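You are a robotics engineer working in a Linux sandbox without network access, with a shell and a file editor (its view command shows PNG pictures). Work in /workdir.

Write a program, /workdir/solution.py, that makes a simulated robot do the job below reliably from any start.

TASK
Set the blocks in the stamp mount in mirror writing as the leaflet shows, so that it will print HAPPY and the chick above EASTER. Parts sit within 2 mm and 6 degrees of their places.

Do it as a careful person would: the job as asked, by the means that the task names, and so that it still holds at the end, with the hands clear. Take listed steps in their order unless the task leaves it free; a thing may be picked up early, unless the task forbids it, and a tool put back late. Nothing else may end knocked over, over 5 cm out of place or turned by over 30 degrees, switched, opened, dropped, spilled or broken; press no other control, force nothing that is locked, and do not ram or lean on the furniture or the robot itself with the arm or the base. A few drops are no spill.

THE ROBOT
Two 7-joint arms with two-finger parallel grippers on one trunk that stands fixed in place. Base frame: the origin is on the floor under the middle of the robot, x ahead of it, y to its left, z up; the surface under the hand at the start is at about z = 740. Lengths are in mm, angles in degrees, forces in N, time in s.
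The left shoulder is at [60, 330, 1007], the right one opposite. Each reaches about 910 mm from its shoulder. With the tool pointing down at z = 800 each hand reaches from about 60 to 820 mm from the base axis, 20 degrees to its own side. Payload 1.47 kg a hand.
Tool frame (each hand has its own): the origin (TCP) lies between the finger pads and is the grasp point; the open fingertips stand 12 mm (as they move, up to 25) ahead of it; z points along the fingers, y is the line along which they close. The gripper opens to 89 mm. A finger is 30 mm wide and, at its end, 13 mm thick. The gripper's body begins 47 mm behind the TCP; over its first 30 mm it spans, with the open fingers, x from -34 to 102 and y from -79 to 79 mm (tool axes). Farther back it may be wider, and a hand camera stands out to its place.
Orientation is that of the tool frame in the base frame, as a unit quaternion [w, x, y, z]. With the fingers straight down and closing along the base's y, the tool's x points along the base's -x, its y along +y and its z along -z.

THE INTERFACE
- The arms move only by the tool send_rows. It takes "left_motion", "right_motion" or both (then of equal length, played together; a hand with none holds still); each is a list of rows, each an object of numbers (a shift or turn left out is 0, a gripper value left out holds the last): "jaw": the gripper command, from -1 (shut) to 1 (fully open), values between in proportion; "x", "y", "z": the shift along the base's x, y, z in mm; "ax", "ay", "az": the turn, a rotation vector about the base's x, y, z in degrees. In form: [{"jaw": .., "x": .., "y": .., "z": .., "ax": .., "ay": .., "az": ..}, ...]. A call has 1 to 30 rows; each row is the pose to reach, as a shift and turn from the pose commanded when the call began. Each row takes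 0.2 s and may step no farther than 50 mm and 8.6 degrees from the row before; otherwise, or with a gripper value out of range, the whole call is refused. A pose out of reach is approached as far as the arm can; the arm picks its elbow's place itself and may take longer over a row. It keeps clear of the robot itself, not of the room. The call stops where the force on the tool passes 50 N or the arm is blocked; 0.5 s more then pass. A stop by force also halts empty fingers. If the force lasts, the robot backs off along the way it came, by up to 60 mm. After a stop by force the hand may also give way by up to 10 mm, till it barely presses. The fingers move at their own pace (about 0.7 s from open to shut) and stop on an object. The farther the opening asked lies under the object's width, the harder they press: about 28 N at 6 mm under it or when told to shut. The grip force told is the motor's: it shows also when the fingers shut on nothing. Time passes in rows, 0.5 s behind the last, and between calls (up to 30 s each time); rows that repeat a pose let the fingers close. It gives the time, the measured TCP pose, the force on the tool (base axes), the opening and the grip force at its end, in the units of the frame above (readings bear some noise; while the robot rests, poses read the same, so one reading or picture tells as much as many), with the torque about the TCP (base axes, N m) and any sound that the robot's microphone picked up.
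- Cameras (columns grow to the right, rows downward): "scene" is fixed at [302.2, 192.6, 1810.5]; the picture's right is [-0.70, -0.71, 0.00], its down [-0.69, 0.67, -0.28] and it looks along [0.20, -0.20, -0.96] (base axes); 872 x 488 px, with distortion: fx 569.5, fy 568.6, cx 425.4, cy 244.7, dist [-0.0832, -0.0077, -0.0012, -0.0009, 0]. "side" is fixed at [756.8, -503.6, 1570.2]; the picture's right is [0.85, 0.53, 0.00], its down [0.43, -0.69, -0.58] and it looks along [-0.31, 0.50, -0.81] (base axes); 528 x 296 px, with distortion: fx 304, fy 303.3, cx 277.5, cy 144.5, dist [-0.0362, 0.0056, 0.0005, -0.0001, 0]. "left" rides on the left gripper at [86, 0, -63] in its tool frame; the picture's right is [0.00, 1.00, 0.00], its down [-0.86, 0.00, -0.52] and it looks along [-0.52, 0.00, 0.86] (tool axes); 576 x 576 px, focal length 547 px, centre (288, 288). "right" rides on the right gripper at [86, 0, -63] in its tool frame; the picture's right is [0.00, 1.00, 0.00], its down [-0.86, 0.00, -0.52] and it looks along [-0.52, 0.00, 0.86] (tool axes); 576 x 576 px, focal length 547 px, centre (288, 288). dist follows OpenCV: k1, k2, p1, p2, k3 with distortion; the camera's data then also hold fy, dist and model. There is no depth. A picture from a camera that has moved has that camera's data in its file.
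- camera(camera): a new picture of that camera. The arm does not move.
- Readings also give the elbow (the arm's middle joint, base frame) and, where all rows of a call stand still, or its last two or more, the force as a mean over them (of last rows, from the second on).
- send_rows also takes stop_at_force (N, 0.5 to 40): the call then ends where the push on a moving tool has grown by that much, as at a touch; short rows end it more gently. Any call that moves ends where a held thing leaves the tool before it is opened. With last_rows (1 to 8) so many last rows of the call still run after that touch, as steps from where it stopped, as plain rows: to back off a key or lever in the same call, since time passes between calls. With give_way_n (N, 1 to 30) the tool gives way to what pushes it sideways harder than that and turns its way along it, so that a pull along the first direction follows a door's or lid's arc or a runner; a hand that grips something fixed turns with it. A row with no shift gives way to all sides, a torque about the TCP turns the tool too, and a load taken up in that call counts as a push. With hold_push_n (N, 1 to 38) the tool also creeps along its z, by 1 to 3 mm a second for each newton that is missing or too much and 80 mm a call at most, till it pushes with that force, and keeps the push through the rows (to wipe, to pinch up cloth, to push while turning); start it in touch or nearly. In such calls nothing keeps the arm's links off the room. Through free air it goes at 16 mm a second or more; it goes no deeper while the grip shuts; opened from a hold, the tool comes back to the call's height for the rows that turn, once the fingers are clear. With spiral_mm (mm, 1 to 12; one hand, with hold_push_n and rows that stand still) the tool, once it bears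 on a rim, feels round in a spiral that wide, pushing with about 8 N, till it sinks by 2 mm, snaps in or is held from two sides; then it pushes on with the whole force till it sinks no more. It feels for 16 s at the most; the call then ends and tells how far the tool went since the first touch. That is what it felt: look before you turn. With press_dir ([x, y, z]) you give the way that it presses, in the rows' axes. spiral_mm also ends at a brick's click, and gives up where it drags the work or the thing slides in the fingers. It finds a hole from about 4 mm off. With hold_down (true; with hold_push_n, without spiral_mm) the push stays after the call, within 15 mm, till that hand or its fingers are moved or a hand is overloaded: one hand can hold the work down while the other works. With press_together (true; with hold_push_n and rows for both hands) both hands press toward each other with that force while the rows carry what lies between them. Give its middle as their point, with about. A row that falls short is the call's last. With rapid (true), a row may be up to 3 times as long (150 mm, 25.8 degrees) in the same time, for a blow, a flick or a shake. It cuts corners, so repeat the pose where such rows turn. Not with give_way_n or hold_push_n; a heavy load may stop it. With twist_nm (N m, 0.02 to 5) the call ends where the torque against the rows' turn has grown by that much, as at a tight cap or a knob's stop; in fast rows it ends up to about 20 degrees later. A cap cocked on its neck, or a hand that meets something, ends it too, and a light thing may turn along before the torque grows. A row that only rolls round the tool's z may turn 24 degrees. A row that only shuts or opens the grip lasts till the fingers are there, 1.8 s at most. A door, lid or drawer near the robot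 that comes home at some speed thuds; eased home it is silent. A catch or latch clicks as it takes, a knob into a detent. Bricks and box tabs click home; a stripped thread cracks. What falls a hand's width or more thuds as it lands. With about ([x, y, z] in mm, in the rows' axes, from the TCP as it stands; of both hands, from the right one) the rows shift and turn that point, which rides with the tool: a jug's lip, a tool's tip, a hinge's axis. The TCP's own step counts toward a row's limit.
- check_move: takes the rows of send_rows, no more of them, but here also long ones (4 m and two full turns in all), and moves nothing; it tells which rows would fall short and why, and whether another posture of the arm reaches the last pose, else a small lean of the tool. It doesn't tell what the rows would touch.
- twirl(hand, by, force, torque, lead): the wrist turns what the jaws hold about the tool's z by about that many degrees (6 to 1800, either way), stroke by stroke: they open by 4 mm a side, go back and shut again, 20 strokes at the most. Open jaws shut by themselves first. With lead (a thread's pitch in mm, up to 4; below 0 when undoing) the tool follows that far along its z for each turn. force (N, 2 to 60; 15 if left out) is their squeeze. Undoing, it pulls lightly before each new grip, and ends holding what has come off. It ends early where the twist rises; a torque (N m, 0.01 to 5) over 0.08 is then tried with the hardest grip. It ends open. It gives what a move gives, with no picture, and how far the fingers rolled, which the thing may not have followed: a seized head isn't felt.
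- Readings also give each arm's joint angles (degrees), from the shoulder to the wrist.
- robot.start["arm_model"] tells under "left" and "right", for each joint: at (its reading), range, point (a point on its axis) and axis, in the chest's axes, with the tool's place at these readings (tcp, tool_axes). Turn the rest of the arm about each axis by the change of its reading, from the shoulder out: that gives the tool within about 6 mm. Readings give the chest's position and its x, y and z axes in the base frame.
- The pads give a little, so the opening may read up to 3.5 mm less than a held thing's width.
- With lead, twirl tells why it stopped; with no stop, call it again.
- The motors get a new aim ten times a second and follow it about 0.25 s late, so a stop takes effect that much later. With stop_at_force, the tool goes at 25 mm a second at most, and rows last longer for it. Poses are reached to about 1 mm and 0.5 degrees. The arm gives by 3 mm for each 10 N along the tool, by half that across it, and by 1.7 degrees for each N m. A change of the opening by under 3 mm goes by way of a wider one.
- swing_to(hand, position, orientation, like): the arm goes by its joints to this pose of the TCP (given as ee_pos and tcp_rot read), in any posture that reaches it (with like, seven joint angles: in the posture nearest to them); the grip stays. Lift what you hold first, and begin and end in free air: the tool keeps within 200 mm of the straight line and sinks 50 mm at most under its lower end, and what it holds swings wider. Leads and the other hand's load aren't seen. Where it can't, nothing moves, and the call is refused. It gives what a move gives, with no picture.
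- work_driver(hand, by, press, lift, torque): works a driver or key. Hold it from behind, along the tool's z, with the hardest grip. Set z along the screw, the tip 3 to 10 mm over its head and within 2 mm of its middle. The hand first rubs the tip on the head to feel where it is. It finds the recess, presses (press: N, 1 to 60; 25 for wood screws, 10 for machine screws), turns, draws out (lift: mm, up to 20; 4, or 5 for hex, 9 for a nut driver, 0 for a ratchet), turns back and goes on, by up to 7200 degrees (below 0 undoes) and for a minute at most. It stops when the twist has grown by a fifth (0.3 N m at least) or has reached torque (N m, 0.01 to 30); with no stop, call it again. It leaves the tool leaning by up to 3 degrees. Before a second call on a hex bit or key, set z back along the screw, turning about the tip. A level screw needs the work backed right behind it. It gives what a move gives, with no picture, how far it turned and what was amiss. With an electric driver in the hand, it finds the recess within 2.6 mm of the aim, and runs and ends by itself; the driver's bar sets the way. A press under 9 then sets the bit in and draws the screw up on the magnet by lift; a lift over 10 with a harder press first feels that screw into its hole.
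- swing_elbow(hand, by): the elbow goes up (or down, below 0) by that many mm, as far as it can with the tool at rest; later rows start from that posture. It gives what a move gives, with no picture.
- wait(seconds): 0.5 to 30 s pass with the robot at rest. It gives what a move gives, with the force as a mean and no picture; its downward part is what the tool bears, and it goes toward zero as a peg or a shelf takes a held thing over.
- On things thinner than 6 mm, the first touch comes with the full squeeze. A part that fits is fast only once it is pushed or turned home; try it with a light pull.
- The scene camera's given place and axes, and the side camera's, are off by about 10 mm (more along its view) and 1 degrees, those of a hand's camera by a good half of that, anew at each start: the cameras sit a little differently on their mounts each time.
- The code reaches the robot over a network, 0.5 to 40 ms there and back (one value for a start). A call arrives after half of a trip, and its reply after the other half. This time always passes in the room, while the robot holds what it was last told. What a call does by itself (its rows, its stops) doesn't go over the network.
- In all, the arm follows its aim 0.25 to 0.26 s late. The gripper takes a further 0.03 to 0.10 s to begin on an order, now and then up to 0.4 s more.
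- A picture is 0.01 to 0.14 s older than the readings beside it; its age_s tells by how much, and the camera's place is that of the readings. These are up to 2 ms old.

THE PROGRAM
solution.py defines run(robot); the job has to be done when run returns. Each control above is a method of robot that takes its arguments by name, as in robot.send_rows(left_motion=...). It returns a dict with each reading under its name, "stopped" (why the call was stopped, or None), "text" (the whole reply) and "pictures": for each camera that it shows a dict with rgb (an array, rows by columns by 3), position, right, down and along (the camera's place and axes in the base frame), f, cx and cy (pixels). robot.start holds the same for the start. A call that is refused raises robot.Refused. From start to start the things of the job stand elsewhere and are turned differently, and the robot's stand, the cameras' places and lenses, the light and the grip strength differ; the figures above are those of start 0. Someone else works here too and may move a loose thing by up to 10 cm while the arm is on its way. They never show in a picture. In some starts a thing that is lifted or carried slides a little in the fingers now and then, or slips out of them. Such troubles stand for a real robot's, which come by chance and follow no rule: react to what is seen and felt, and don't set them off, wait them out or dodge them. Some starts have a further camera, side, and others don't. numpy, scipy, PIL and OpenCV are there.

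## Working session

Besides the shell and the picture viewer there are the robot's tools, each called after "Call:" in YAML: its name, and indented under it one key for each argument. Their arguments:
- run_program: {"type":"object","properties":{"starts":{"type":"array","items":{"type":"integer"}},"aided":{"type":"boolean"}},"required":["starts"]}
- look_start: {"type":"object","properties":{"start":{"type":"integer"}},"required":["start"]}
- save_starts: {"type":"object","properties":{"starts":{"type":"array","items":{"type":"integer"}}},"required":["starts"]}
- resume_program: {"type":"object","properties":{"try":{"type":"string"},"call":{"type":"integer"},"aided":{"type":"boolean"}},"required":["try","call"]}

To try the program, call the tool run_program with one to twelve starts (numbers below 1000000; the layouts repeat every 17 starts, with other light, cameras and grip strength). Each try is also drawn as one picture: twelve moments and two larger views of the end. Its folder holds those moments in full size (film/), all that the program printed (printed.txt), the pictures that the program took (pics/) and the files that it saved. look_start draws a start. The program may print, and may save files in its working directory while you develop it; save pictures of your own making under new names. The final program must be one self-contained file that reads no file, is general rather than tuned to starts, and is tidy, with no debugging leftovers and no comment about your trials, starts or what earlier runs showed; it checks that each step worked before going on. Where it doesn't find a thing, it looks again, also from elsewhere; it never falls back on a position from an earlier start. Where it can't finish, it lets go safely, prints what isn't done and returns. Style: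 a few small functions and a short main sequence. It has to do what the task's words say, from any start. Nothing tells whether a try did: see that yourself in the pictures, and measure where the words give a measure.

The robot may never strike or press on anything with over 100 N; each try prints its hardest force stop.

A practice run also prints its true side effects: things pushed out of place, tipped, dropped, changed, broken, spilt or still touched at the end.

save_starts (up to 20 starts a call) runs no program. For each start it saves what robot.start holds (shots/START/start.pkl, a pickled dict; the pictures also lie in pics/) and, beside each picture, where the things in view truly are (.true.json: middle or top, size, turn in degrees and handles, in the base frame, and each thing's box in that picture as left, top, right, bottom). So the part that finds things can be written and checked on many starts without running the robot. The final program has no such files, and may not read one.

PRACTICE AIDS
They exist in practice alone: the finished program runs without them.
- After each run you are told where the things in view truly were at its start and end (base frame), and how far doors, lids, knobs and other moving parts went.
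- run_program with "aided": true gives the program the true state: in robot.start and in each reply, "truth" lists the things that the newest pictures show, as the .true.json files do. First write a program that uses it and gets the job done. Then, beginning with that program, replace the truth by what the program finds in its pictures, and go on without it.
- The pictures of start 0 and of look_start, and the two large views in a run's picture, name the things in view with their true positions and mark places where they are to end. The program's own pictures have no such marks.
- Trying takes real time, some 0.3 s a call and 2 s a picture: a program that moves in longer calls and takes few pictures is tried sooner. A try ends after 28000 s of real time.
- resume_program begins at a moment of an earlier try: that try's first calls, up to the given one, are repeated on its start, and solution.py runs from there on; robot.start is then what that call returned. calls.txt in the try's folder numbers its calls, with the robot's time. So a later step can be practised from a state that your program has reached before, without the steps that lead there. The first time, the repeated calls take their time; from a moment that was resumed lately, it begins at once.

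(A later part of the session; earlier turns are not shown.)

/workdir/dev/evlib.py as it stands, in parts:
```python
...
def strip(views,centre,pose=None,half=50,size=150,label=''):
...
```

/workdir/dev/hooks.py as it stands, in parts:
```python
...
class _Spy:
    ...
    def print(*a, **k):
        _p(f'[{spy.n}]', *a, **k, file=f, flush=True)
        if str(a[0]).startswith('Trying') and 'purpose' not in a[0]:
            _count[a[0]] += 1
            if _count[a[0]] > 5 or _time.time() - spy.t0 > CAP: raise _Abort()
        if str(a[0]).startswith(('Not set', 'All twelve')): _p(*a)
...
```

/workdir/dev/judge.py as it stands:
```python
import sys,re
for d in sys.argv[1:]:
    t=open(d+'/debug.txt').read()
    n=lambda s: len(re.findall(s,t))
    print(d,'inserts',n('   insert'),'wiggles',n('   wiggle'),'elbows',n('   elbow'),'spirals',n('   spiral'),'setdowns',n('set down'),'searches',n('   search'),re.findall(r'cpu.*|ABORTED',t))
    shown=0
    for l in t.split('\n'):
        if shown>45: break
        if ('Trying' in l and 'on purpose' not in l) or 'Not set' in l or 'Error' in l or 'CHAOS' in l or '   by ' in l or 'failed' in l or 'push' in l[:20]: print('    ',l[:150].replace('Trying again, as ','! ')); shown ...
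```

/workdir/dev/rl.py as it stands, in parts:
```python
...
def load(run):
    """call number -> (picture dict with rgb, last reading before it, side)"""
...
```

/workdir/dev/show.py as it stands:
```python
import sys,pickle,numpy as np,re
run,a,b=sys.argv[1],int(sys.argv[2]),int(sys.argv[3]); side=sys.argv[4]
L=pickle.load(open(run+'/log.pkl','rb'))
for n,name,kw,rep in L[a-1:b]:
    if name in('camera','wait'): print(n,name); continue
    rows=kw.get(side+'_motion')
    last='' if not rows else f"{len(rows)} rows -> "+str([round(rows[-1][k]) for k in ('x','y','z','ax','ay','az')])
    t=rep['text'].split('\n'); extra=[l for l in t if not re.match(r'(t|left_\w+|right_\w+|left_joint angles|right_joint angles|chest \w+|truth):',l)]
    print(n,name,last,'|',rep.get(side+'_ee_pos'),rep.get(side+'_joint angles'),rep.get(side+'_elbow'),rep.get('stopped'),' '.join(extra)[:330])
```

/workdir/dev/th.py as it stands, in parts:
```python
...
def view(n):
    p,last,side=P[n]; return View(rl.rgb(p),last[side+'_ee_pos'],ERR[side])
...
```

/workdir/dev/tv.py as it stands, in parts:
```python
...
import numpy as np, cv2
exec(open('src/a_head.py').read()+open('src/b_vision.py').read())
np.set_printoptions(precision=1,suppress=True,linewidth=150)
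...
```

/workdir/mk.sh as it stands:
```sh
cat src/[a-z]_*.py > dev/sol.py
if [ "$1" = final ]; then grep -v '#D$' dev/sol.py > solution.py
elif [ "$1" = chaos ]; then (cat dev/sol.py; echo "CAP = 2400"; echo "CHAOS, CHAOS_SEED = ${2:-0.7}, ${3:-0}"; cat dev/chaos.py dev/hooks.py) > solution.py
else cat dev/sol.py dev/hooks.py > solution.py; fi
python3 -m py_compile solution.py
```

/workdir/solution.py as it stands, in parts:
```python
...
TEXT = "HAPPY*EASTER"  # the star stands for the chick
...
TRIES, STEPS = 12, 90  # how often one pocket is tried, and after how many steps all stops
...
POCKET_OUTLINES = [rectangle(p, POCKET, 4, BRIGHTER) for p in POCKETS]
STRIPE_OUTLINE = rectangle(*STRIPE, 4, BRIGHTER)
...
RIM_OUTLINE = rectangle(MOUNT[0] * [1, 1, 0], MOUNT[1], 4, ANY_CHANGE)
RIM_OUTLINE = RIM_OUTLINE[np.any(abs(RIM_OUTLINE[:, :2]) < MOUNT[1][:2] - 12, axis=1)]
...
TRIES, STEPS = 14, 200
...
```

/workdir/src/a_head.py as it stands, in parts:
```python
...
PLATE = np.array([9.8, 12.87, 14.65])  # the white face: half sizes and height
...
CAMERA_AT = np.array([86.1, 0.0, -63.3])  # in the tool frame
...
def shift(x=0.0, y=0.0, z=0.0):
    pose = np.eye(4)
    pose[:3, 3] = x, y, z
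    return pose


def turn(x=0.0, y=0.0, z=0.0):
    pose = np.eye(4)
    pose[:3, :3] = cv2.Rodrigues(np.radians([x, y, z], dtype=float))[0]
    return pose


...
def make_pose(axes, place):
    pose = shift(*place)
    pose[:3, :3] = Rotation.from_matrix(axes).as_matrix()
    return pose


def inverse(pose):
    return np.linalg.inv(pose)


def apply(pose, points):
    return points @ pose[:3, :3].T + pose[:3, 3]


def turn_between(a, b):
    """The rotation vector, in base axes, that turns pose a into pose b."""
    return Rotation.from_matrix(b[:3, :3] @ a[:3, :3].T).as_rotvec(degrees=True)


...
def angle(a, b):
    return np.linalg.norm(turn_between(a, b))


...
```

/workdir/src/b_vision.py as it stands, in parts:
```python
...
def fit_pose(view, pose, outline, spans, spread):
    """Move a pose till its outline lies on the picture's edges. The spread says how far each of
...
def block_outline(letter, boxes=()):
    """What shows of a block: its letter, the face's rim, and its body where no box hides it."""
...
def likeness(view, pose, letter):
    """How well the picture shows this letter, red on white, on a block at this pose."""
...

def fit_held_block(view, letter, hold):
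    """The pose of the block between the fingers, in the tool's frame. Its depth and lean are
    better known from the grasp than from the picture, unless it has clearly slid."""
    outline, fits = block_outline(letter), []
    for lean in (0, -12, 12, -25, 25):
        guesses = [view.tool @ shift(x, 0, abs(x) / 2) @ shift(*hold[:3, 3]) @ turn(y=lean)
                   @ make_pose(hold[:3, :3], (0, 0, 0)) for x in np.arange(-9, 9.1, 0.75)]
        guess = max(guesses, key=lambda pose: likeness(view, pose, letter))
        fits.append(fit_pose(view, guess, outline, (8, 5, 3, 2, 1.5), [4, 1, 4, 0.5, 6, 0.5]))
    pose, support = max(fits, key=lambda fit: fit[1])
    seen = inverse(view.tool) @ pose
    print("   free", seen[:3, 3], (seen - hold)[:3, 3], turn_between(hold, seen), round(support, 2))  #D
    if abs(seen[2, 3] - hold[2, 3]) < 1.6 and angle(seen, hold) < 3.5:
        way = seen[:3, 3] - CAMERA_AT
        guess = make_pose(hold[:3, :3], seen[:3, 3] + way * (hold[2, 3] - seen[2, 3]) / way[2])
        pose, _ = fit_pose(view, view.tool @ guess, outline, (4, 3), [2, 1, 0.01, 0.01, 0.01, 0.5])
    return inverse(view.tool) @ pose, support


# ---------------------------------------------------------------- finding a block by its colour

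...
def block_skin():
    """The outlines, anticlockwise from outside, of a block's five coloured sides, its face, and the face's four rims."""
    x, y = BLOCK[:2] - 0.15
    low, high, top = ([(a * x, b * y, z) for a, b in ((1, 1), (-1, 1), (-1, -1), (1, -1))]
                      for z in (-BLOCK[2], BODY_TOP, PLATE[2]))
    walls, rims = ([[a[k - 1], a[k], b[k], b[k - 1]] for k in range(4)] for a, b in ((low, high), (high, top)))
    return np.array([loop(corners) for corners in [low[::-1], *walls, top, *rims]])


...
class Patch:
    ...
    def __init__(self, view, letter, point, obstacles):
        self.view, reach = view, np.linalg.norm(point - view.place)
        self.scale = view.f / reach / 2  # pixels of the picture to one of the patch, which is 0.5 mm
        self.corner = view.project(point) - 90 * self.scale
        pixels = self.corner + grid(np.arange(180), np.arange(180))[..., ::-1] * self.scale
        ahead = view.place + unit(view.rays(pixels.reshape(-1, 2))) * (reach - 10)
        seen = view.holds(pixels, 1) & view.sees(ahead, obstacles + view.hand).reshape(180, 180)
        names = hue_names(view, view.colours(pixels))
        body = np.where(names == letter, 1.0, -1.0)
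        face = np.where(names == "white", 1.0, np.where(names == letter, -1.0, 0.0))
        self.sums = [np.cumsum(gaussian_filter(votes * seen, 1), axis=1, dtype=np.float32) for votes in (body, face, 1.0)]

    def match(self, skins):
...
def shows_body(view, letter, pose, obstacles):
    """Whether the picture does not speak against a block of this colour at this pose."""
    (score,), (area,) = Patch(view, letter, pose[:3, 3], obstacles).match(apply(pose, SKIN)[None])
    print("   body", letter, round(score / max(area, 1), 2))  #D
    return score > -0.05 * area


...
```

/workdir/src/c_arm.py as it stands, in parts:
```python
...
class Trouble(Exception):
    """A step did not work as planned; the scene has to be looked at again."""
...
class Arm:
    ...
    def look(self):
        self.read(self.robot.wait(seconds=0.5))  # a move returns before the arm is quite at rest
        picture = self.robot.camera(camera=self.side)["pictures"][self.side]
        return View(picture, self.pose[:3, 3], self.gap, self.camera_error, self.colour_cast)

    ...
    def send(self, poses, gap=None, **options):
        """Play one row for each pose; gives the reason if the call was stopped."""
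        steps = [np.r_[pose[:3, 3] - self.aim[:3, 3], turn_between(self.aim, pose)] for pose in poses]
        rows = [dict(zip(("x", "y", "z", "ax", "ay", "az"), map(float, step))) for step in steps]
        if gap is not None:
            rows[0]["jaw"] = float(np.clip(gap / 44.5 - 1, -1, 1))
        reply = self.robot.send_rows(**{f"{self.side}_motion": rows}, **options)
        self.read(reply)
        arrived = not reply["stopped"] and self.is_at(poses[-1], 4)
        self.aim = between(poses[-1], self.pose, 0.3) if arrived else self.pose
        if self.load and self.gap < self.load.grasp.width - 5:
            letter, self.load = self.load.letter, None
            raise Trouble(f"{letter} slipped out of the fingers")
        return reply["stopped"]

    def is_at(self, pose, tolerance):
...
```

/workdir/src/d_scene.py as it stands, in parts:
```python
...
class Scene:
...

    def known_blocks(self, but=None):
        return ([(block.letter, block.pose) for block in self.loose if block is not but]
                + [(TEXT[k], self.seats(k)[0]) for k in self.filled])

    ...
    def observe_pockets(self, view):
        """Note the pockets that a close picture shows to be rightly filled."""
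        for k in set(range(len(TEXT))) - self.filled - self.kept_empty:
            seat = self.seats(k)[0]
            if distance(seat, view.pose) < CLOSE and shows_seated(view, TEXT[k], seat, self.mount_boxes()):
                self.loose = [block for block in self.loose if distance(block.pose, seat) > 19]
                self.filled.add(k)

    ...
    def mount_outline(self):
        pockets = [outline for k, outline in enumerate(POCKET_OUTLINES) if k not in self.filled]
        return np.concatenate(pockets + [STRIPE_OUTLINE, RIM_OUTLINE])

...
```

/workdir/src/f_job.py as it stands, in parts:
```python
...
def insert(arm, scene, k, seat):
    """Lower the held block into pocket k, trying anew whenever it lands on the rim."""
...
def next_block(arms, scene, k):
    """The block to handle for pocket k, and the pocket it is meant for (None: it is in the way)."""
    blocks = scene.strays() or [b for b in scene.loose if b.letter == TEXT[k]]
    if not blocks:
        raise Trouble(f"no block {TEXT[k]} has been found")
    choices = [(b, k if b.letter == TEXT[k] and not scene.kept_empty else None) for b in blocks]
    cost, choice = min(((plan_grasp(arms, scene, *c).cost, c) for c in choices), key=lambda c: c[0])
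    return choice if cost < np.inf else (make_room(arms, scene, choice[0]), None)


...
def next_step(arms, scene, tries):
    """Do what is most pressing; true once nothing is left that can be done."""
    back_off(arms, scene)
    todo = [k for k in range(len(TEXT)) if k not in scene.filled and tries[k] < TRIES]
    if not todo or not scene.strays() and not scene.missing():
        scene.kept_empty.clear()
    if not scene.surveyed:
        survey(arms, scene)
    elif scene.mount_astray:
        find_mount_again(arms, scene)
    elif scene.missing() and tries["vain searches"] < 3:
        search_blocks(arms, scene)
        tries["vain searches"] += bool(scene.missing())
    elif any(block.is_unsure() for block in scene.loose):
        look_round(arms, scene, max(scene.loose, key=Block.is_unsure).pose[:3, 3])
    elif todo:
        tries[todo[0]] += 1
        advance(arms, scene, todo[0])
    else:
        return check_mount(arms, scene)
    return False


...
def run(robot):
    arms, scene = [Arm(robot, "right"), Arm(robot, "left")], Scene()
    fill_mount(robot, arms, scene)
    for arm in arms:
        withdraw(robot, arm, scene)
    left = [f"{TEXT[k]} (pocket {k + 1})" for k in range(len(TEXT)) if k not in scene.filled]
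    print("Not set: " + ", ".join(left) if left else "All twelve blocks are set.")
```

```bash
cd /workdir && python3 - <<'E'
import sys; sys.path.insert(0,'dev'); from ed import *
cut('src/b_vision.py','def fit_held_block','# ---------------------------------------------------------------- finding a block by its colour','''def likely_slide(hold, seen):
    """The shift of a held block that the picture calls for. A picture tells little along its line of
    sight, so the block counts as being either off across the fingers or as having slid along them."""
    face, was = (apply(pose, PLATE * [0, 0, 1]) for pose in (seen, hold))
    way = face - CAMERA_AT
    across, along = (face + way * (was - face)[axis] / way[axis] - was for axis in (2, 0))
    if abs(across[0]) < 1.3:
        return across
    return min((across, along), key=lambda slide: np.linalg.norm(was + slide - face))


def fit_held_block(view, letter, hold):
    """The pose of the block between the fingers, in the tool's frame, and the share of its edges seen."""
    outline, fits = block_outline(letter), []
    for lean in (0, -12, 12, -25, 25):
        guesses = [view.tool @ shift(x, 0, abs(x) / 2) @ shift(*hold[:3, 3]) @ turn(y=lean)
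                   @ make_pose(hold[:3, :3], (0, 0, 0)) for x in np.arange(-9, 9.1, 0.75)]
        guess = max(guesses, key=lambda pose: likeness(view, pose, letter))
        fits.append(fit_pose(view, guess, outline, (8, 5, 3, 2, 1.5), [4, 1, 4, 0.5, 6, 0.5]))
    pose, support = max(fits, key=lambda fit: fit[1])
    seen = inverse(view.tool) @ pose
    print("   free", seen[:3, 3], (seen - hold)[:3, 3], turn_between(hold, seen), round(support, 2))  #D
    if angle(seen, hold) < 8:  # a small lean is better known from the grasp than from the picture
        guess = view.tool @ shift(*likely_slide(hold, seen)) @ hold
        pose, _ = fit_pose(view, guess, outline, (4, 3), [2, 1, 0.01, 0.01, 0.01, 0.5])
    return inverse(view.tool) @ pose, support


''')
E
python3 dev/show.py runs/016_start0 556 563 right | cut -c1-330; python3 dev/show.py runs/016_start0 596 600 right | cut -c1-330; python3 - <<'E'
import pickle
L=pickle.load(open('/workdir/runs/016_start0/log.pkl','rb'))
for n in (559,560,561,562,598,599): print(n,L[n-1][3].get('right_finger_gap'),L[n-1][3].get('right_gripper_force'),[l for l in L[n-1][3]['text'].split('\n') if 'sound' in l or 'thud' in l])
E
```

```text
556 camera
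557 send_rows 2 rows -> [0, 0, -44, 0, 0, 0] | [480.0, -99.2, 817.9] [29.4, 14.4, -0.6, 125.6, 0.3, 39.9, 131.0] [165.9, -270.5, 1278.3] None right joints allow a turn about the tool's z of: [50.0, -350.0]
558 send_rows 7 rows -> [0, 0, -24, 0, 0, 0] | [482.4, -98.3, 791.8] [29.4, 18.1, -0.7, 125.7, 0.3, 36.1, 130.9] [180.7, -262.8, 1269.7] None right joints allow a turn about the tool's z of: [50.0, -350.0]
559 send_rows 3 rows -> [0, 0, 0, 0, 0, 0] | [482.4, -98.2, 791.9] [29.4, 18.1, -0.7, 125.7, 0.3, 36.1, 130.9] [180.7, -262.8, 1269.7] None left_mean force: [-0.05, 0.05, 0.18] right_mean force: [-0.33, -0.02, 0.24] right joints allow a turn about the tool's z of: [50.0, -350.0]
560 send_rows 3 rows -> [0, 0, 68, 0, 0, 0] | [482.3, -98.8, 859.6] [29.5, 10.2, -0.8, 123.3, 0.2, 46.5, 131.0] [149.0, -279.6, 1287.0] None right joints allow a turn about the tool's z of: [40.0, -310.0]
561 send_rows 4 rows -> [29, -92, 0, 0, 0, 13] | [508.5, -191.5, 858.9] [21.4, 8.3, -4.4, 126.0, 1.0, 45.7, 106.4] [151.8, -297.7, 1288.5] None right joints allow a turn about the tool's z of: [70.0, -280.0]
562 send_rows 2 rows -> [1, 0, -38, 0, 0, 0] | [508.6, -190.2, 827.2] [21.4, 11.9, -4.2, 127.4, 1.4, 40.7, 106.2] [162.0, -289.9, 1285.2] stopped in row 2 (right hand): the held thing left the tool; the commanded pose is now the measured one right joints allow a turn about the tool's z of: [70.0, -290.0] stopped in row 2 (right 
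563 send_rows 3 rows -> [0, 0, 0, 0, 0, 0] | [508.9, -190.0, 827.3] [21.4, 12.0, -4.2, 127.3, 1.4, 40.8, 106.2] [166.3, -294.4, 1284.1] None left_mean force: [-0.04, 0.07, -0.2] right_mean force: [0.08, -0.05, -0.03] right joints allow a turn about the tool's z of: [70.0, -290.0]
596 send_rows 2 rows -> [0, 21, -36, 0, 0, 0] | [510.7, -217.0, 810.1] [9.0, 14.9, -5.5, 129.2, 47.4, 45.1, 56.1] [185.3, -315.2, 1279.5] None right joints allow a turn about the tool's z of: [120.0, -240.0]
597 send_rows 7 rows -> [-1, 12, -21, 0, 0, 0] | [508.1, -202.8, 788.4] [9.8, 17.7, -3.9, 129.5, 50.5, 41.9, 54.3] [199.2, -309.3, 1270.8] None right joints allow a turn about the tool's z of: [120.0, -310.0]
598 send_rows 3 rows -> [0, 0, 0, 0, 0, 0] | [508.1, -202.8, 788.5] [9.8, 17.7, -3.9, 129.5, 50.5, 41.9, 54.3] [199.2, -309.3, 1270.8] None left_mean force: [0.18, 0.03, 0.07] right_mean force: [-0.12, 0.01, 0.0] right joints allow a turn about the tool's z of: [120.0, -310.0]
599 send_rows 3 rows -> [0, 0, 71, 0, 0, 0] | [505.2, -203.1, 859.3] [10.4, 7.6, -5.7, 130.0, 42.8, 48.6, 63.6] [151.2, -318.9, 1292.0] stopped in row 3 (right hand): the held thing left the tool; the commanded pose is now the measured one right joints allow a turn about the tool's z of: [110.0, -240.0] stopped in row 3 (right h
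600 send_rows 1 rows -> [0, 0, 11, 0, 0, 0] | [504.9, -203.2, 870.4] [10.4, 6.2, -5.9, 129.8, 41.6, 49.8, 65.0] [143.9, -320.5, 1291.0] None right joints allow a turn about the tool's z of: [110.0, -240.0]
559 26.7 27.2 []
560 26.7 27.5 []
561 24.5 1.7 []
562 18.7 0.2 []
598 27.3 27.5 []
599 19.2 0.0 []
```

```bash
cd /workdir && sh mk.sh chaos 0.6 1 && python3 -m pyflakes solution.py 2>/dev/null | head
```

```text
(no output)
```

Call:
run_program:
  starts: [0,4,5,14]
  aided: true

```text
start 0: the program ran to its end; ended at 1058 s after 737 calls; force stops 0; side effects: none; picture: runs/017_start0/film.png
truly, at the start (base frame, mm): letter block middle [649.0, 40.0, 764.0], turned 15.0 degrees; letter block middle [651.0, 197.0, 764.0], turned -146.0 degrees; letter block middle [382.0, 21.0, 764.0], turned 82.0 degrees; letter block middle [603.0, 363.0, 764.0], turned -49.0 degrees; letter block middle [601.0, 39.0, 764.0], turned -28.0 degrees; chick picture block middle [540.0, -102.0, 764.0], turned -92.0 degrees; letter block middle [346.0, -100.0, 756.0], turned 169.0 degrees; letter block middle [501.0, 224.0, 764.0], turned -60.0 degrees; letter block middle [618.0, -172.0, 764.0], turned 17.0 degrees; letter block middle [394.0, 68.0, 764.0], turned 51.0 degrees; letter block middle [665.0, -297.0, 764.0], turned 117.0 degrees; letter block middle [692.0, 216.0, 764.0], turned -4.0 degrees; stamp mount middle [500.0, 25.0, 767.0], turned -90.0 degrees; stamp parts board middle [530.0, 25.0, 748.0], turned -90.0 degrees
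truly, at the end (base frame, mm): letter block middle [527.0, -43.0, 789.0], turned 90.0 degrees; letter block middle [527.0, -15.0, 789.0], turned -90.0 degrees; letter block middle [528.0, 39.0, 789.0], turned -90.0 degrees; letter block middle [528.0, 11.0, 789.0], turned -90.0 degrees; letter block middle [528.0, 66.0, 789.0], turned -90.0 degrees; chick picture block middle [528.0, 92.0, 789.0], turned -90.0 degrees; letter block middle [475.0, 66.0, 789.0], turned -90.0 degrees; letter block middle [475.0, -15.0, 789.0], turned -90.0 degrees; letter block middle [476.0, 12.0, 789.0], turned -90.0 degrees; letter block middle [476.0, 38.0, 789.0], turned -91.0 degrees; letter block middle [475.0, -42.0, 789.0], turned -90.0 degrees; letter block middle [475.0, 93.0, 789.0], turned -90.0 degrees; blue t-shirt middle [461.0, -688.0, 763.0]
All twelve blocks are set.

start 4: the program ran to its end; ended at 1225 s after 838 calls; force stops 0; side effects: stamp block1 on the floor; picture: runs/017_start4/film.png
truly, at the start (base frame, mm): letter block middle [457.0, -362.0, 764.0], turned 24.0 degrees; letter block middle [561.0, 67.0, 764.0], turned -26.0 degrees; letter block middle [533.0, -34.0, 764.0], turned 53.0 degrees; letter block middle [271.0, 239.0, 764.0], turned -124.0 degrees; letter block middle [278.0, -268.0, 764.0], turned -128.0 degrees; chick picture block middle [472.0, 297.0, 764.0], turned -18.0 degrees; letter block middle [507.0, -344.0, 764.0], turned -7.0 degrees; letter block middle [351.0, 178.0, 764.0], turned -36.0 degrees; letter block middle [516.0, -204.0, 764.0], turned -79.0 degrees; letter block middle [505.0, -92.0, 764.0], turned 145.0 degrees; letter block middle [573.0, -106.0, 764.0], turned 46.0 degrees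; letter block middle [374.0, 300.0, 764.0], turned -41.0 degrees; stamp mount middle [400.0, -25.0, 767.0], turned -90.0 degrees; stamp parts board middle [430.0, -25.0, 748.0], turned -90.0 degrees; stamp leaflet middle [756.0, -127.0, 873.0], turned -93.0 degrees
truly, at the end (base frame, mm): letter block middle [428.0, -93.0, 789.0], turned 90.0 degrees; letter block middle [399.0, -50.0, 13.0], turned 86.0 degrees; letter block middle [427.0, -12.0, 789.0], turned -90.0 degrees; letter block middle [427.0, -39.0, 789.0], turned -90.0 degrees; letter block middle [427.0, 15.0, 789.0], turned -90.0 degrees; chick picture block middle [427.0, 42.0, 789.0], turned -90.0 degrees; letter block middle [477.0, -225.0, 758.0], turned 6.0 degrees; letter block middle [428.0, -66.0, 789.0], turned -90.0 degrees; letter block middle [516.0, -204.0, 764.0], turned -79.0 degrees; letter block middle [505.0, -92.0, 764.0], turned 145.0 degrees; letter block middle [376.0, -93.0, 789.0], turned -90.0 degrees; letter block middle [374.0, 300.0, 764.0], turned -41.0 degrees; blue t-shirt middle [361.0, -738.0, 763.0]; checked napkin middle [565.0, -701.0, 755.0]
ABORTED

start 5: the program ran to its end; ended at 844 s after 595 calls; force stops 0; side effects: none; picture: runs/017_start5/film.png
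truly, at the start (base frame, mm): letter block middle [471.0, -326.0, 764.0], turned -87.0 degrees; letter block middle [583.0, 89.0, 764.0], turned -6.0 degrees; letter block middle [575.0, -81.0, 764.0], turned 79.0 degrees; letter block middle [269.0, -11.0, 764.0], turned -178.0 degrees; letter block middle [480.0, -285.0, 764.0], turned -22.0 degrees; chick picture block middle [566.0, -167.0, 764.0], turned 51.0 degrees; letter block middle [541.0, -337.0, 764.0], turned 123.0 degrees; letter block middle [369.0, 108.0, 764.0], turned 120.0 degrees; letter block middle [585.0, -260.0, 764.0], turned -165.0 degrees; letter block middle [440.0, 320.0, 764.0], turned 3.0 degrees; letter block middle [508.0, -134.0, 764.0], turned 152.0 degrees; letter block middle [262.0, 303.0, 764.0], turned 176.0 degrees; stamp mount middle [400.0, -25.0, 767.0], turned -90.0 degrees; stamp parts board middle [430.0, -25.0, 748.0], turned -90.0 degrees
truly, at the end (base frame, mm): letter block middle [427.0, -92.0, 789.0], turned 89.0 degrees; letter block middle [427.0, -65.0, 789.0], turned -91.0 degrees; letter block middle [427.0, -11.0, 789.0], turned -90.0 degrees; letter block middle [427.0, -38.0, 789.0], turned -90.0 degrees; letter block middle [427.0, 16.0, 789.0], turned -90.0 degrees; chick picture block middle [427.0, 43.0, 789.0], turned -91.0 degrees; letter block middle [375.0, 16.0, 789.0], turned -91.0 degrees; letter block middle [375.0, -65.0, 789.0], turned -91.0 degrees; letter block middle [375.0, -38.0, 789.0], turned -90.0 degrees; letter block middle [375.0, -11.0, 789.0], turned -90.0 degrees; letter block middle [375.0, -92.0, 789.0], turned -90.0 degrees; letter block middle [375.0, 43.0, 789.0], turned -90.0 degrees; blue t-shirt middle [361.0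, -738.0, 763.0]; checked napkin middle [565.0, -701.0, 755.0]
All twelve blocks are set.

start 14: the program ran to its end; ended at 1195 s after 825 calls; force stops 0; side effects: none; picture: runs/017_start14/film.png
truly, at the start (base frame, mm): letter block middle [620.0, -129.0, 764.0], turned 87.0 degrees; letter block middle [586.0, 45.0, 764.0], turned 107.0 degrees; letter block middle [366.0, -424.0, 764.0], turned -156.0 degrees; letter block middle [572.0, 88.0, 764.0], turned -119.0 degrees; letter block middle [361.0, -258.0, 764.0], turned -97.0 degrees; chick picture block middle [398.0, -113.0, 764.0], turned -115.0 degrees; letter block middle [671.0, -432.0, 764.0], turned -155.0 degrees; letter block middle [414.0, 4.0, 764.0], turned 40.0 degrees; letter block middle [617.0, -434.0, 764.0], turned 60.0 degrees; letter block middle [627.0, 92.0, 764.0], turned -4.0 degrees; letter block middle [667.0, -346.0, 764.0], turned 69.0 degrees; letter block middle [682.0, 126.0, 764.0], turned 13.0 degrees; stamp mount middle [500.0, -125.0, 767.0], turned -90.0 degrees; stamp parts board middle [530.0, -125.0, 748.0], turned -90.0 degrees; stamp leaflet middle [862.0, -77.0, 873.0], turned -103.0 degrees
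truly, at the end (base frame, mm): letter block middle [528.0, -192.0, 789.0], turned -90.0 degrees; letter block middle [528.0, -164.0, 789.0], turned -90.0 degrees; letter block middle [527.0, -110.0, 789.0], turned -90.0 degrees; letter block middle [527.0, -138.0, 789.0], turned -89.0 degrees; letter block middle [527.0, -84.0, 789.0], turned -90.0 degrees; chick picture block middle [527.0, -57.0, 789.0], turned -90.0 degrees; letter block middle [476.0, -192.0, 789.0], turned -90.0 degrees; letter block middle [476.0, -165.0, 789.0], turned -89.0 degrees; letter block middle [476.0, -138.0, 789.0], turned -90.0 degrees; letter block middle [475.0, -111.0, 789.0], turned -90.0 degrees; letter block middle [475.0, -84.0, 789.0], turned -90.0 degrees; letter block middle [474.0, -57.0, 789.0], turned -89.0 degrees; stamp mount middle [500.0, -124.0, 767.0], turned -90.0 degrees
All twelve blocks are set.
```

```bash
cd /workdir; python3 dev/judge.py runs/017_start* | cut -c1-170
```

```text
runs/017_start0 inserts 12 wiggles 3 elbows 9 spirals 0 setdowns 6 searches 50 ['cpu 54 real 1560']
     [80] CHAOS H [572.1 -11.4 860.1] ([582.0, -4.0, 764.0], -43.0, 0)
     [140] CHAOS A [515.1  93.9 862.2] ([513.0, 135.0, 764.0], -79.0, 0)
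     [177] CHAOS P [539.   72.4 857.1] ([549.0, 110.0, 802.0], -79.0, 0)
     [234] CHAOS Y [533.5  65.5 860.4] ([513.0, 135.0, 764.0], -79.0, 0)
     [273]    by colour Y [721.86  22.31 750.36] 0.67 (array([720.75,  23.05, 749.9 ]), 86)
     [329] CHAOS * [534.8 -15.5 861.3] ([536.0, -95.0, 758.0], 78.0, 90)
     [355]    by colour * [536.38 -93.71 758.36] 0.63 (array([537.  , -93.62, 757.6 ]), 89)
     [432] CHAOS A [486.9  43.7 862.6] ([480.0, 87.0, 799.0], -124.0, 90)
     [458]    by colour A [481.32  86.48 799.36] 0.82 (array([481.26,  86.51, 799.07]), 89)
     [518] CHAOS S [550.6 -85.  860.9] ([580.0, -80.0, 761.0], -10.0, 90)
     [544]    by colour S [579.57 -80.44 761.36] 0.78 (array([579.54, -80.15, 760.72]), 88)
     [586]    by colour S [ 563.03 -159.58  756.83] 0.76 (array([ 570.45, -154.68,  760.86]), 88)
     [614] ! S slipped out of the fingers.
     [656] CHAOS T [467.   43.4 859.8] ([462.0, 45.0, 802.0], -127.0, 0)
runs/017_start14 inserts 13 wiggles 3 elbows 8 spirals 2 setdowns 8 searches 68 ['cpu 65 real 1782']
     [129] CHAOS P [ 498.8 -185.8  860. ] ([398.0, -113.0, 764.0], -115.0, 0)
     [175]    by colour P [ 526.13 -316.08  758.5 ] 0.69 (array([ 525.66, -316.12,  758.21]), 88)
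     [184] ! P is not between the fingers.
     [240] CHAOS P [ 522.2 -195.2  859.9] ([518.0, -245.0, 764.0], -68.0, 0)
     [288] CHAOS Y [ 435.9 -177.5  861. ] ([407.0, -208.0, 764.0], -95.0, 0)
     [324] CHAOS * [476.6 -76.1 860.3] ([400.0, -101.0, 764.0], -88.0, 180)
     [351]    by colour * [394.88 -99.87 757.83] 0.65 (array([ 400.07, -101.16,  763.97]), 178)
     [397]    by colour * [483.76  56.97 761.5 ] 0.61 (array([483.44,  57.19, 760.49]), 86)
     [470] CHAOS A [ 461.3 -125.6  859.9] ([454.0, -107.0, 802.0], -46.0, 0)
     [532] CHAOS T [487.8 -91.3 860.6] ([474.0, -110.0, 798.0], 2.0, 150)
     [559]    by colour T [ 472.01 -106.92  802.6 ] 0.76 (array([ 473.91, -112.32,  799.35]), 119)
     [601]    by colour T [ 478.89 -302.87  757.33] 0.73 (array([ 481.48, -305.08,  764.24]), 177)
     [646]    by colour T [ 481.04 -359.44  761.5 ] 0.71 (array([ 481.48, -360.35,  760.96]), 88)
     [705] CHAOS E [ 573.8 -218.3  860.3] ([582.0, -235.0, 764.0], 155.0, 0)
     [743] CHAOS R [490.  -40.  860.5] ([509.0, 6.0, 758.0], 73.0, 90)
     [771]    by colour R [509.13   4.6  758.5 ] 0.41 (array([509.68,   4.9 , 757.23]), 85)
runs/017_start4 inserts 7 wiggles 4 elbows 7 spirals 0 setdowns 5 searches 145 ['ABORTED', 'cpu 70 real 1750']
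     [145] CHAOS P [451.7 -14.1 860.1] ([505.0, -92.0, 764.0], 145.0, 0)
     [200]    by colour P [623.73  41.81 756.38] 0.8 (array([623.99,  41.42, 750.53]), 90)
     [239]    by colour P [559.79 156.57 758.25] 0.82 (array([560.04, 156.16, 758.33]), 89)
     [293] CHAOS Y [375.8 -86.4 860.5] ([314.0, -188.0, 761.0], 46.0, 90)
     [345]    by colour Y [ 308.7  -182.14  757.7 ] 0.46 (array([ 313.63, -188.23,  759.87]), 83)
     [398] CHAOS * [427.7  43.7 857.9] ([359.0, 130.0, 761.0], 145.0, 90)
     [423]    by colour * [357.74 125.85 757.3 ] 0.77 (array([358.09, 130.07, 759.95]), 87)
     [429] ! * is not where it was.
     [458]    by colour * [357.74 125.85 757.3 ] 0.69 (array([358.47, 129.44, 760.66]), 87)
     [515] CHAOS E [373.4 -92.1 860.3] ([505.0, -92.0, 764.0], 145.0, 0)
     [565]    by colour E [ 469.69 -224.16  757.14] 0.77 (array([ 476.75, -225.31,  757.89]), 88)
     [599] ! A is not held as it should be.
     [600] ! A slipped out of the fingers.
     [838] ! no block A has been found.
     [838] ! no block A has been found.
     [838] ! no block A has been found.
     [838] ! no block A has been found.
     [838] ! no block A has been found.
     [838] ! no block A has been found.
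runs/017_start5 inserts 12 wiggles 3 elbows 6 spirals 0 setdowns 4 searches 31 ['cpu 36 real 1243']
     [77] CHAOS H [ 433.3 -120.9  858.5] ([442.0, -163.0, 764.0], -89.0, 0)
     [118] CHAOS A [427.9 -64.5 858.8] ([452.0, -47.0, 802.0], -77.0, 0)
     [157] CHAOS P [460.2 -46.4 859.1] ([508.0, -134.0, 764.0], 152.0, 0)
     [197]    by colour P [581.71  -7.69 758.3 ] 0.83 (array([581.48,  -8.36, 758.28]), 89)
     [313] CHAOS E [ 391.7 -117.6  861.8] ([408.0, -137.0, 764.0], -74.0, 0)
     [371] CHAOS S [388.7 -52.5 861.2] ([402.0, -66.0, 810.0], 90.0, 51)
     [397]    by colour S [405.39 -68.97 812.36] 0.73 (array([401.47, -65.5 , 809.57]), 52)
     [510] CHAOS R [373.5  47.3 858.2] ([363.0, 106.0, 758.0], -171.0, 90)
     [538]    by colour R [371.67  98.27 757.59] 0.5 (array([363.78, 104.77, 757.01]), 86)
```

```bash
cd /workdir && grep -n "^\[5[89]\|^\[60" runs/017_start4/debug.txt | cut -c1-220; python3 dev/show.py runs/017_start4 588 603 left | cut -c1-260;  python3 - <<'E'
import pickle
L=pickle.load(open('/workdir/runs/017_start4/log.pkl','rb'))
for n in range(590,606):
    r=L[n-1][3]; t=r.get('truth'); t=t['things'] if isinstance(t,dict) else t
    print(n,L[n-1][1],r.get('t'),r.get('left_finger_gap'),r.get('left_gripper_force'),r.get('right_finger_gap'),[l for l in r['text'].split('\n') if 'sound' in l or 'thud' in l], [(x['centre'],x['tilt']) for x in (t or []) if 'block' in x['name'] and x['centre'][2] not in (789,764)] if L[n-1][1]=='camera' else '')
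E
cat dev/mont.py; ls runs/017_start4/pics | head -3
```

```text
216:[580]    insert [ 0.12 -0.54  0.51] [  0.52  -0.84 -15.09] tool [ 0.8  -0.59]
217:[585]    mount [ 0.04 -0.31 -0.03] 0.94 [ 0.   -0.    0.11]
218:[585]       seated E 0.94 [ 0.31 -0.24 -0.02] 0.2 0.97
219:[592] A 7 left [561.03  66.77 762.75] -26 0 cost 1.4 0.4 direct True [  1.   27.7  30.9 103.1 -17.2  54.   13.3]
220:[595]    grip 26.5 [ 1.17 -0.08  1.05]
221:[599]    free [-13.31   0.38  39.26] [-15.01   0.38  10.09] [  0.11 -24.36   0.08] 0.34
222:[599]    hold [-13.31   0.38  39.26] slid [-15.01   0.38  10.09] [  0.11 -24.36   0.08] 0.34 0.0
223:[599] Trying again, as A is not held as it should be.
224:[599]    set down [ 380.71 -205.15  762.95] 89.9911943718826 0.0 179.5375301652392
225:[600] Trying again, as A slipped out of the fingers.
226:[606]    search [376.2  -64.9  777.75] 90 ['A']
227:[609]    search [376.2  -64.9  777.75] 180 ['A']
588 swing_to  | [309.9, 450.3, 979.8] [-20.7, -40.1, -4.2, 149.0, -2.7, 70.9, -103.1] [-78.0, 281.6, 1265.1] None 
589 send_rows 16 rows -> [248, -382, -120, 0, 0, 54] | [554.8, 69.5, 859.6] [0.7, 27.1, 31.0, 103.5, -16.9, 54.4, 13.2] [232.8, 300.7, 1248.0] None left joints allow a turn about the tool's z of: [210.0, -180.0]
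590 send_rows 1 rows -> [1, 0, -3, 0, 0, 0] | [557.5, 67.6, 856.9] [1.0, 27.7, 30.9, 103.0, -17.2, 54.1, 13.3] [238.1, 298.3, 1245.3] None left joints allow a turn about the tool's z of: [210.0, -180.0]
591 wait
592 camera
593 send_rows 2 rows -> [0, 0, -42, 0, 0, 0] | [558.7, 68.3, 815.0] [2.3, 31.7, 28.8, 104.4, -19.7, 49.0, 14.7] [249.8, 295.6, 1230.1] None left joints allow a turn about the tool's z of: [210.0, -210.0]
594 send_rows 7 rows -> [0, 0, -24, 0, 0, 0] | [559.7, 67.9, 791.9] [3.2, 34.2, 27.5, 104.5, -21.1, 46.5, 15.6] [262.2, 294.9, 1223.0] None left joints allow a turn about the tool's z of: [210.0, -210.0]
595 send_rows 3 rows -> [0, 0, 0, 0, 0, 0] | [559.5, 68.0, 791.9] [3.3, 33.9, 27.4, 105.1, -21.4, 45.7, 15.9] [260.2, 292.4, 1223.6] None left_mean force: [0.01, 0.02, 0.03] right_mean force: [-0.07, -0.01, 0.14] left joints allow a turn about the tool's z of:
596 send_rows 3 rows -> [0, 0, 68, 0, 0, 0] | [557.4, 65.6, 858.8] [1.8, 27.4, 30.2, 103.0, -16.7, 53.8, 13.1] [233.1, 299.0, 1245.7] None left joints allow a turn about the tool's z of: [210.0, -180.0]
597 send_rows 9 rows -> [-183, -131, 0, 0, 0, -64] | [376.1, -64.9, 860.5] [4.5, 21.3, 50.0, 117.2, -20.9, 50.4, -23.8] [195.2, 276.8, 1267.4] None left joints allow a turn about the tool's z of: [170.0, -210.0]
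598 wait
599 camera
600 send_rows 5 rows -> [5, -139, 0, 0, 0, 0] | [375.6, -65.8, 860.5] [4.5, 21.2, 50.0, 117.3, -20.8, 50.3, -23.8] [195.2, 276.8, 1267.4] stopped in row 1 (left hand): the held thing left the tool; the commanded pose is now the measured one left joints allow a
601 send_rows 2 rows -> [0, 0, 40, 0, 0, 0] | [375.5, -64.7, 898.8] [2.4, 16.9, 52.4, 115.1, -16.2, 55.2, -26.9] [170.5, 283.7, 1278.0] None left joints allow a turn about the tool's z of: [170.0, -210.0]
602 send_rows 18 rows -> [-66, 515, 80, 0, 0, 77] | [311.1, 453.4, 980.6] [-34.5, -39.5, 6.8, 148.4, 4.7, 71.1, -43.5] [-57.7, 241.8, 1267.5] None left joints allow a turn about the tool's z of: [210.0, -290.0]
603 swing_to  | [309.7, 450.3, 980.1] [-20.5, -40.1, -4.3, 149.0, -2.9, 71.0, -102.9] [-82.6, 281.5, 1266.9] None 
590 send_rows 882.7 70.0 0.1 34.6 [] 
591 wait 883.7 70.0 0.1 34.6 [] 
592 camera None None None None [] [([477.0, -225.0, 758.0], 90)]
593 send_rows 884.8 37.0 0.1 34.6 [] 
594 send_rows 886.7 37.0 0.1 34.6 [] 
595 send_rows 888.0 26.5 15.5 34.6 [] 
596 send_rows 889.2 26.5 15.8 34.6 [] 
597 send_rows 891.5 24.5 2.4 34.6 [] 
598 wait 892.6 18.6 0.0 34.6 ['heard: thud'] 
599 camera None None None None [] [([409.0, -69.0, 32.0], 73), ([477.0, -225.0, 758.0], 90)]
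600 send_rows 896.5 18.6 0.1 34.6 [] 
601 send_rows 897.5 18.6 0.1 34.6 [] 
602 send_rows 901.6 18.6 0.1 34.6 [] 
603 swing_to 903.5 18.6 0.0 34.6 [] 
604 send_rows 907.0 18.6 0.2 88.8 [] 
605 wait 908.1 18.6 0.1 88.8 [] 
import sys, cv2, numpy as np, glob
sys.path.insert(0,'dev'); import rl
# usage: mont.py run out cols scale n1 n2 ...
run, out, cols, scale = sys.argv[1], sys.argv[2], int(sys.argv[3]), float(sys.argv[4])
L,P=rl.load(run)
ims=[]
for n in (sys.argv[5:] or P):
    im=cv2.imread(P[int(n)][0]['file']); im=cv2.resize(im,(int(576*scale),int(576*scale)),interpolation=cv2.INTER_AREA)
    cv2.putText(im,str(n),(5,20),0,0.7,(0,255,255),2); ims.append(im)
while len(ims)%cols: ims.append(np.zeros_like(ims[0]))
cv2.imwrite(out,np.vstack([np.hstack(ims[i:i+cols]) for i in range(0,len(ims),cols)]))
000_left.json
000_left.png
000_right.json
```

```bash
cd /workdir && python3 dev/mont.py runs/017_start4 v/m.png 3 0.8 592 599 606; python3 - <<'E'
import pickle
L=pickle.load(open('/workdir/runs/017_start4/log.pkl','rb'))
for n in range(596,640):
    r=L[n-1][3]; t=r.get('truth'); t=t['things'] if isinstance(t,dict) else t
    if L[n-1][1]=='camera': print(n,[(x['centre'],x['tilt']) for x in (t or []) if 'block' in x['name'] and x['centre'][2] not in (789,764)])
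print(L[596][3]['text'][:1500])
E
```

```text
599 [([409.0, -69.0, 32.0], 73), ([477.0, -225.0, 758.0], 90)]
606 [([399.0, -50.0, 13.0], 90), ([477.0, -225.0, 758.0], 90)]
609 [([399.0, -50.0, 13.0], 90), ([477.0, -225.0, 758.0], 90)]
612 [([399.0, -50.0, 13.0], 90), ([477.0, -225.0, 758.0], 90)]
615 [([399.0, -50.0, 13.0], 90), ([477.0, -225.0, 758.0], 90)]
618 [([399.0, -50.0, 13.0], 90), ([477.0, -225.0, 758.0], 90)]
621 [([399.0, -50.0, 13.0], 90), ([477.0, -225.0, 758.0], 90)]
624 [([399.0, -50.0, 13.0], 90), ([477.0, -225.0, 758.0], 90)]
627 [([399.0, -50.0, 13.0], 90), ([477.0, -225.0, 758.0], 90)]
630 [([399.0, -50.0, 13.0], 90), ([477.0, -225.0, 758.0], 90)]
633 [([399.0, -50.0, 13.0], 90), ([477.0, -225.0, 758.0], 90)]
636 [([399.0, -50.0, 13.0], 90), ([477.0, -225.0, 758.0], 90)]
639 [([399.0, -50.0, 13.0], 90), ([477.0, -225.0, 758.0], 90)]
t: 891.5
left_ee_pos: [376.1, -64.9, 860.5]
left_tcp_rot: [0.002, 0.708, -0.707, 0.002]
left_ft_force: [-0.8, 0.8, 0.6]
left_torque: [-0.02, 0.01, -0.02]
left_finger_gap: 24.5
left_gripper_force: 2.4
left_joint angles: [4.5, 21.3, 50.0, 117.2, -20.9, 50.4, -23.8]
left_elbow: [195.2, 276.8, 1267.4]
right_ee_pos: [309.7, -450.4, 980.4]
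right_tcp_rot: [0.001, 0.767, 0.641, 0.0]
right_ft_force: [-0.1, -1.2, 0.1]
right_torque: [-0.04, 0.01, 0.0]
right_finger_gap: 34.6
right_gripper_force: 0.0
right_joint angles: [-20.6, -40.2, -4.2, 149.0, -2.8, 71.0, -102.7]
right_elbow: [-82.9, -280.9, 1267.0]
left joints allow a turn about the tool's z of: [170.0, -210.0]
chest position: [0.1, -0.3, 1007.0]
chest axes: [[1.0, 0.0, 0.0], [0.0, 1.0, 0.0], [0.0, 0.0, 1.0]]
```

View /workdir/v/m.png

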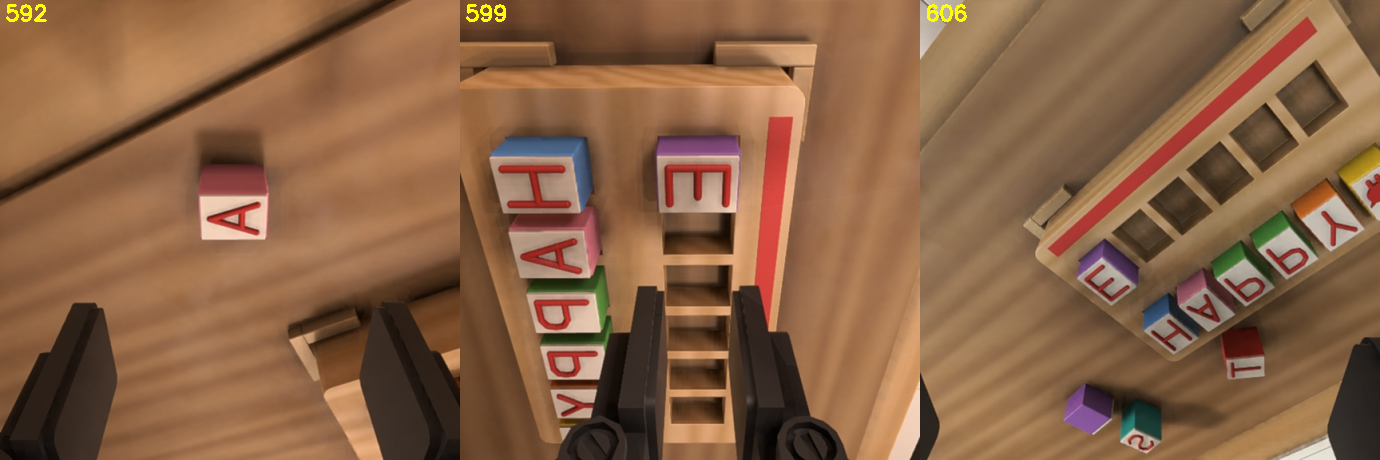

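```bash
cd /workdir && python3 - <<'E'
import sys; sys.path.insert(0,'dev'); from ed import *
sub('src/c_arm.py','''        if self.load and self.gap < self.load.grasp.width - 5:
            letter, self.load = self.load.letter, None
            raise Trouble(f"{letter} slipped out of the fingers")
        return reply["stopped"]
''','''        self.check_load()
        return reply["stopped"]

    def check_load(self):
        if self.load and self.gap < self.load.grasp.width - 5:
            letter, self.load = self.load.letter, None
            raise Trouble(f"{letter} slipped out of the fingers")
''')
sub('src/c_arm.py','''before the arm is quite at rest
''','''before the arm is quite at rest
        self.check_load()
''')
sub('src/f_job.py','''    if not blocks:
        raise Trouble(f"no block {TEXT[k]} has been found")
''','')
sub('src/f_job.py','''    todo = [k for k in range(len(TEXT)) if k not in scene.filled and tries[k] < TRIES]
''','''    at_hand = [block.letter for block in scene.loose]
    todo = [k for k in scene.empty_pockets() if TEXT[k] in at_hand and tries[k] < TRIES]
''')
sub('src/f_job.py','''for k in range(len(TEXT)) if k not in scene.filled]
    print("Not set''','''for k in scene.empty_pockets()]
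    print("Not set''')
sub('src/d_scene.py','''    def known_blocks''','''    def empty_pockets(self):
        return [k for k in range(len(TEXT)) if k not in self.filled]

    def known_blocks''')
sub('src/d_scene.py','for k in set(range(len(TEXT))) - self.filled - self.kept_empty:','for k in set(self.empty_pockets()) - self.kept_empty:')
sub('src/d_scene.py','''        pockets = [outline for k, outline in enumerate(POCKET_OUTLINES) if k not in self.filled]
        return np.concatenate(pockets + [STRIPE_OUTLINE, RIM_OUTLINE])''','''        return np.concatenate([POCKET_OUTLINES[k] for k in self.empty_pockets()] + [STRIPE_OUTLINE, RIM_OUTLINE])''')
E
sh mk.sh final; awk 'length>120{print FILENAME": "FNR": "length}' solution.py; wc solution.py; grep -n "body " runs/017_start*/debug.txt | cut -c1-80 | awk '{print $1,$3,$4}' | tr '\n' ';'; grep -h "spot" runs/017*/debug.txt | awk '{print $3,$NF}' | tr '\n' ';'; grep -h -A1 "   free" runs/017*/debug.txt | grep hold | python3 -c "
import sys,re,numpy as np
for l in sys.stdin:
    v=[np.array([float(x) for x in s.split()]) for s in re.findall(r'\[([^\]]*)\]',l)[1:]]
    if abs(v[1]).max()>1.0: print(l.strip())
"
```

```text
solution.py: 534: 121
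solution.py: 559: 122
 1633  9623 76762 solution.py
runs/017_start0/debug.txt:190:[549] S 0.78;runs/017_start0/debug.txt:205:[592] S 0.33;runs/017_start14/debug.txt:122:[358] * 0.79;runs/017_start14/debug.txt:203:[564] T 0.75;runs/017_start14/debug.txt:217:[607] T 0.76;runs/017_start4/debug.txt:70:[204] P 0.83;runs/017_start4/debug.txt:123:[350] Y 0.06;runs/017_start4/debug.txt:153:[429] * -0.12;runs/017_start4/debug.txt:168:[466] * 0.49;runs/017_start5/debug.txt:204:[544] R 0.32;R 0.55;S 0.62;* 0.63;T 0.62;T 0.68;P 0.5;P 0.5;P 0.67;Y 0.63;Y 0.63;Y 0.48;* 0.58;* 0.64;R 0.54;R 0.54;E 0.48;E 0.48;E 0.66;A 0.2;A 0.2;A 0.23;A 0.13;A 0.13;A 0.22;A 0.12;A 0.12;A 0.21;R 0.48;[214]    hold [-3.78  0.04 31.85] slid [0.11 0.04 4.31] [-0.    0.    0.12] 0.65 0.88
[387]    hold [ 2.47  0.42 30.18] slid [0.07 0.42 2.85] [-0.    0.   -0.72] 0.73 0.87
[630]    hold [ 3.69  0.4  28.87] slid [-0.12  0.4   2.13] [-0.   -0.    0.14] 0.87 0.91
[699]    hold [ 2.31  0.38 32.43] slid [-0.27  0.02  3.59] [0.   0.   0.43] 0.76 0.93
[124]    hold [ 2.13  0.13 31.02] slid [-0.01  0.13  2.36] [-0.   -0.    0.23] 0.92 0.92
[599]    hold [-13.31   0.38  39.26] slid [-15.01   0.38  10.09] [  0.11 -24.36   0.08] 0.34 0.0
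[270]    hold [ 2.98  0.3  26.8 ] slid [1.22 0.3  0.  ] [ 0.    0.   -0.05] 0.85 0.93
[424]    hold [ 2.64  0.17 28.51] slid [-1.05  0.17  0.  ] [-0.   -0.    0.32] 0.9 0.93
```

```bash
cd /workdir && python3 dev/mont.py runs/017_start4 v/m.png 3 0.8 350 429 466; sed -n '145,170p' runs/017_start4/debug.txt | grep -v search | cut -c1-200
```

```text
[423]    spot * [357.74 125.85 757.3 ] 0.58
[423]    by colour * [357.74 125.85 757.3 ] 0.77 (array([358.09, 130.07, 759.95]), 87)
[429]    body * -0.12
[429] Trying again, as * is not where it was.
[458]    spot * [357.74 125.85 757.3 ] 0.64
[458]    by colour * [357.74 125.85 757.3 ] 0.69 (array([358.47, 129.44, 760.66]), 87)
[458]    spot R [371.77 293.85 757.12] 0.54
[458]    spot R [371.77 293.85 757.12] 0.54
[466]    body * 0.49
[466] * 5 left [358.47 129.44 761.25] 146 90 cost 17.3 4.5 direct False [  -0.1   12.3    2.6  132.5   40.    68.4 -147.7]
[469]    grip 21.1 [-0.16 -0.34  0.09]
```

View /workdir/v/m.png

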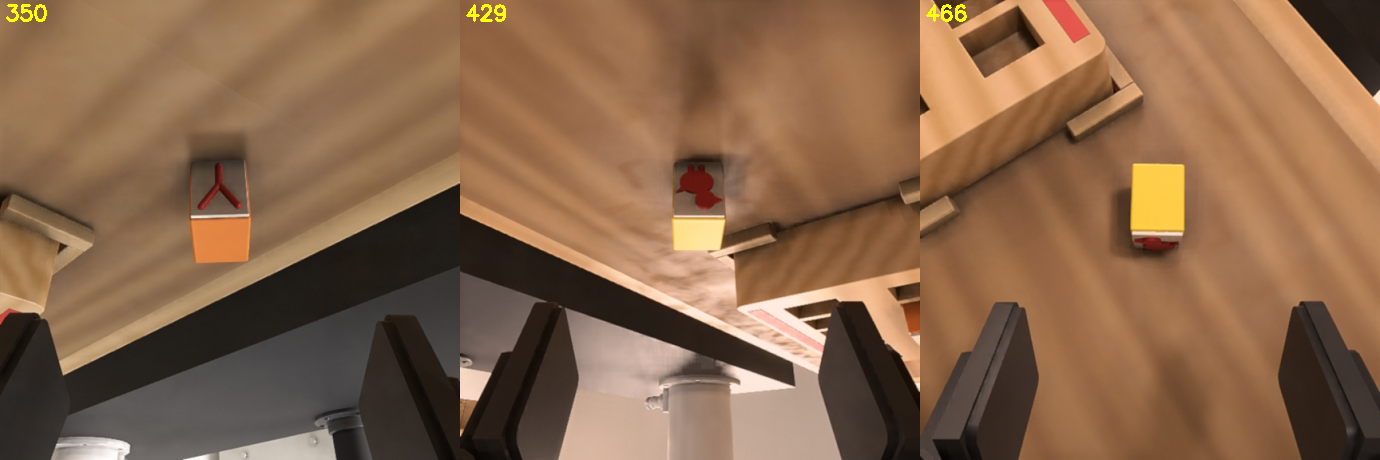

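```bash
cd /workdir && python3 - <<'E'
import sys; sys.path.insert(0,'dev'); from ed import *
sub('src/b_vision.py','return score > -0.05 * area','return score > -0.25 * area')
sub('src/b_vision.py','''    """The outlines, anticlockwise from outside, of a block's five coloured sides, its face, and the face's four rims."""''','''    """The outlines, anticlockwise from outside, of a block's five coloured sides, its face and its rims."""''')
sub('src/b_vision.py','''        self.sums = [np.cumsum(gaussian_filter(votes * seen, 1), axis=1, dtype=np.float32) for votes in (body, face, 1.0)]''','''        self.sums = [np.cumsum(gaussian_filter(votes * seen, 1), axis=1, dtype=np.float32)
                     for votes in (body, face, 1.0)]''')
E
sh mk.sh; rm -rf src_v5; cp -r src src_v5
```

```text
(no output)
```

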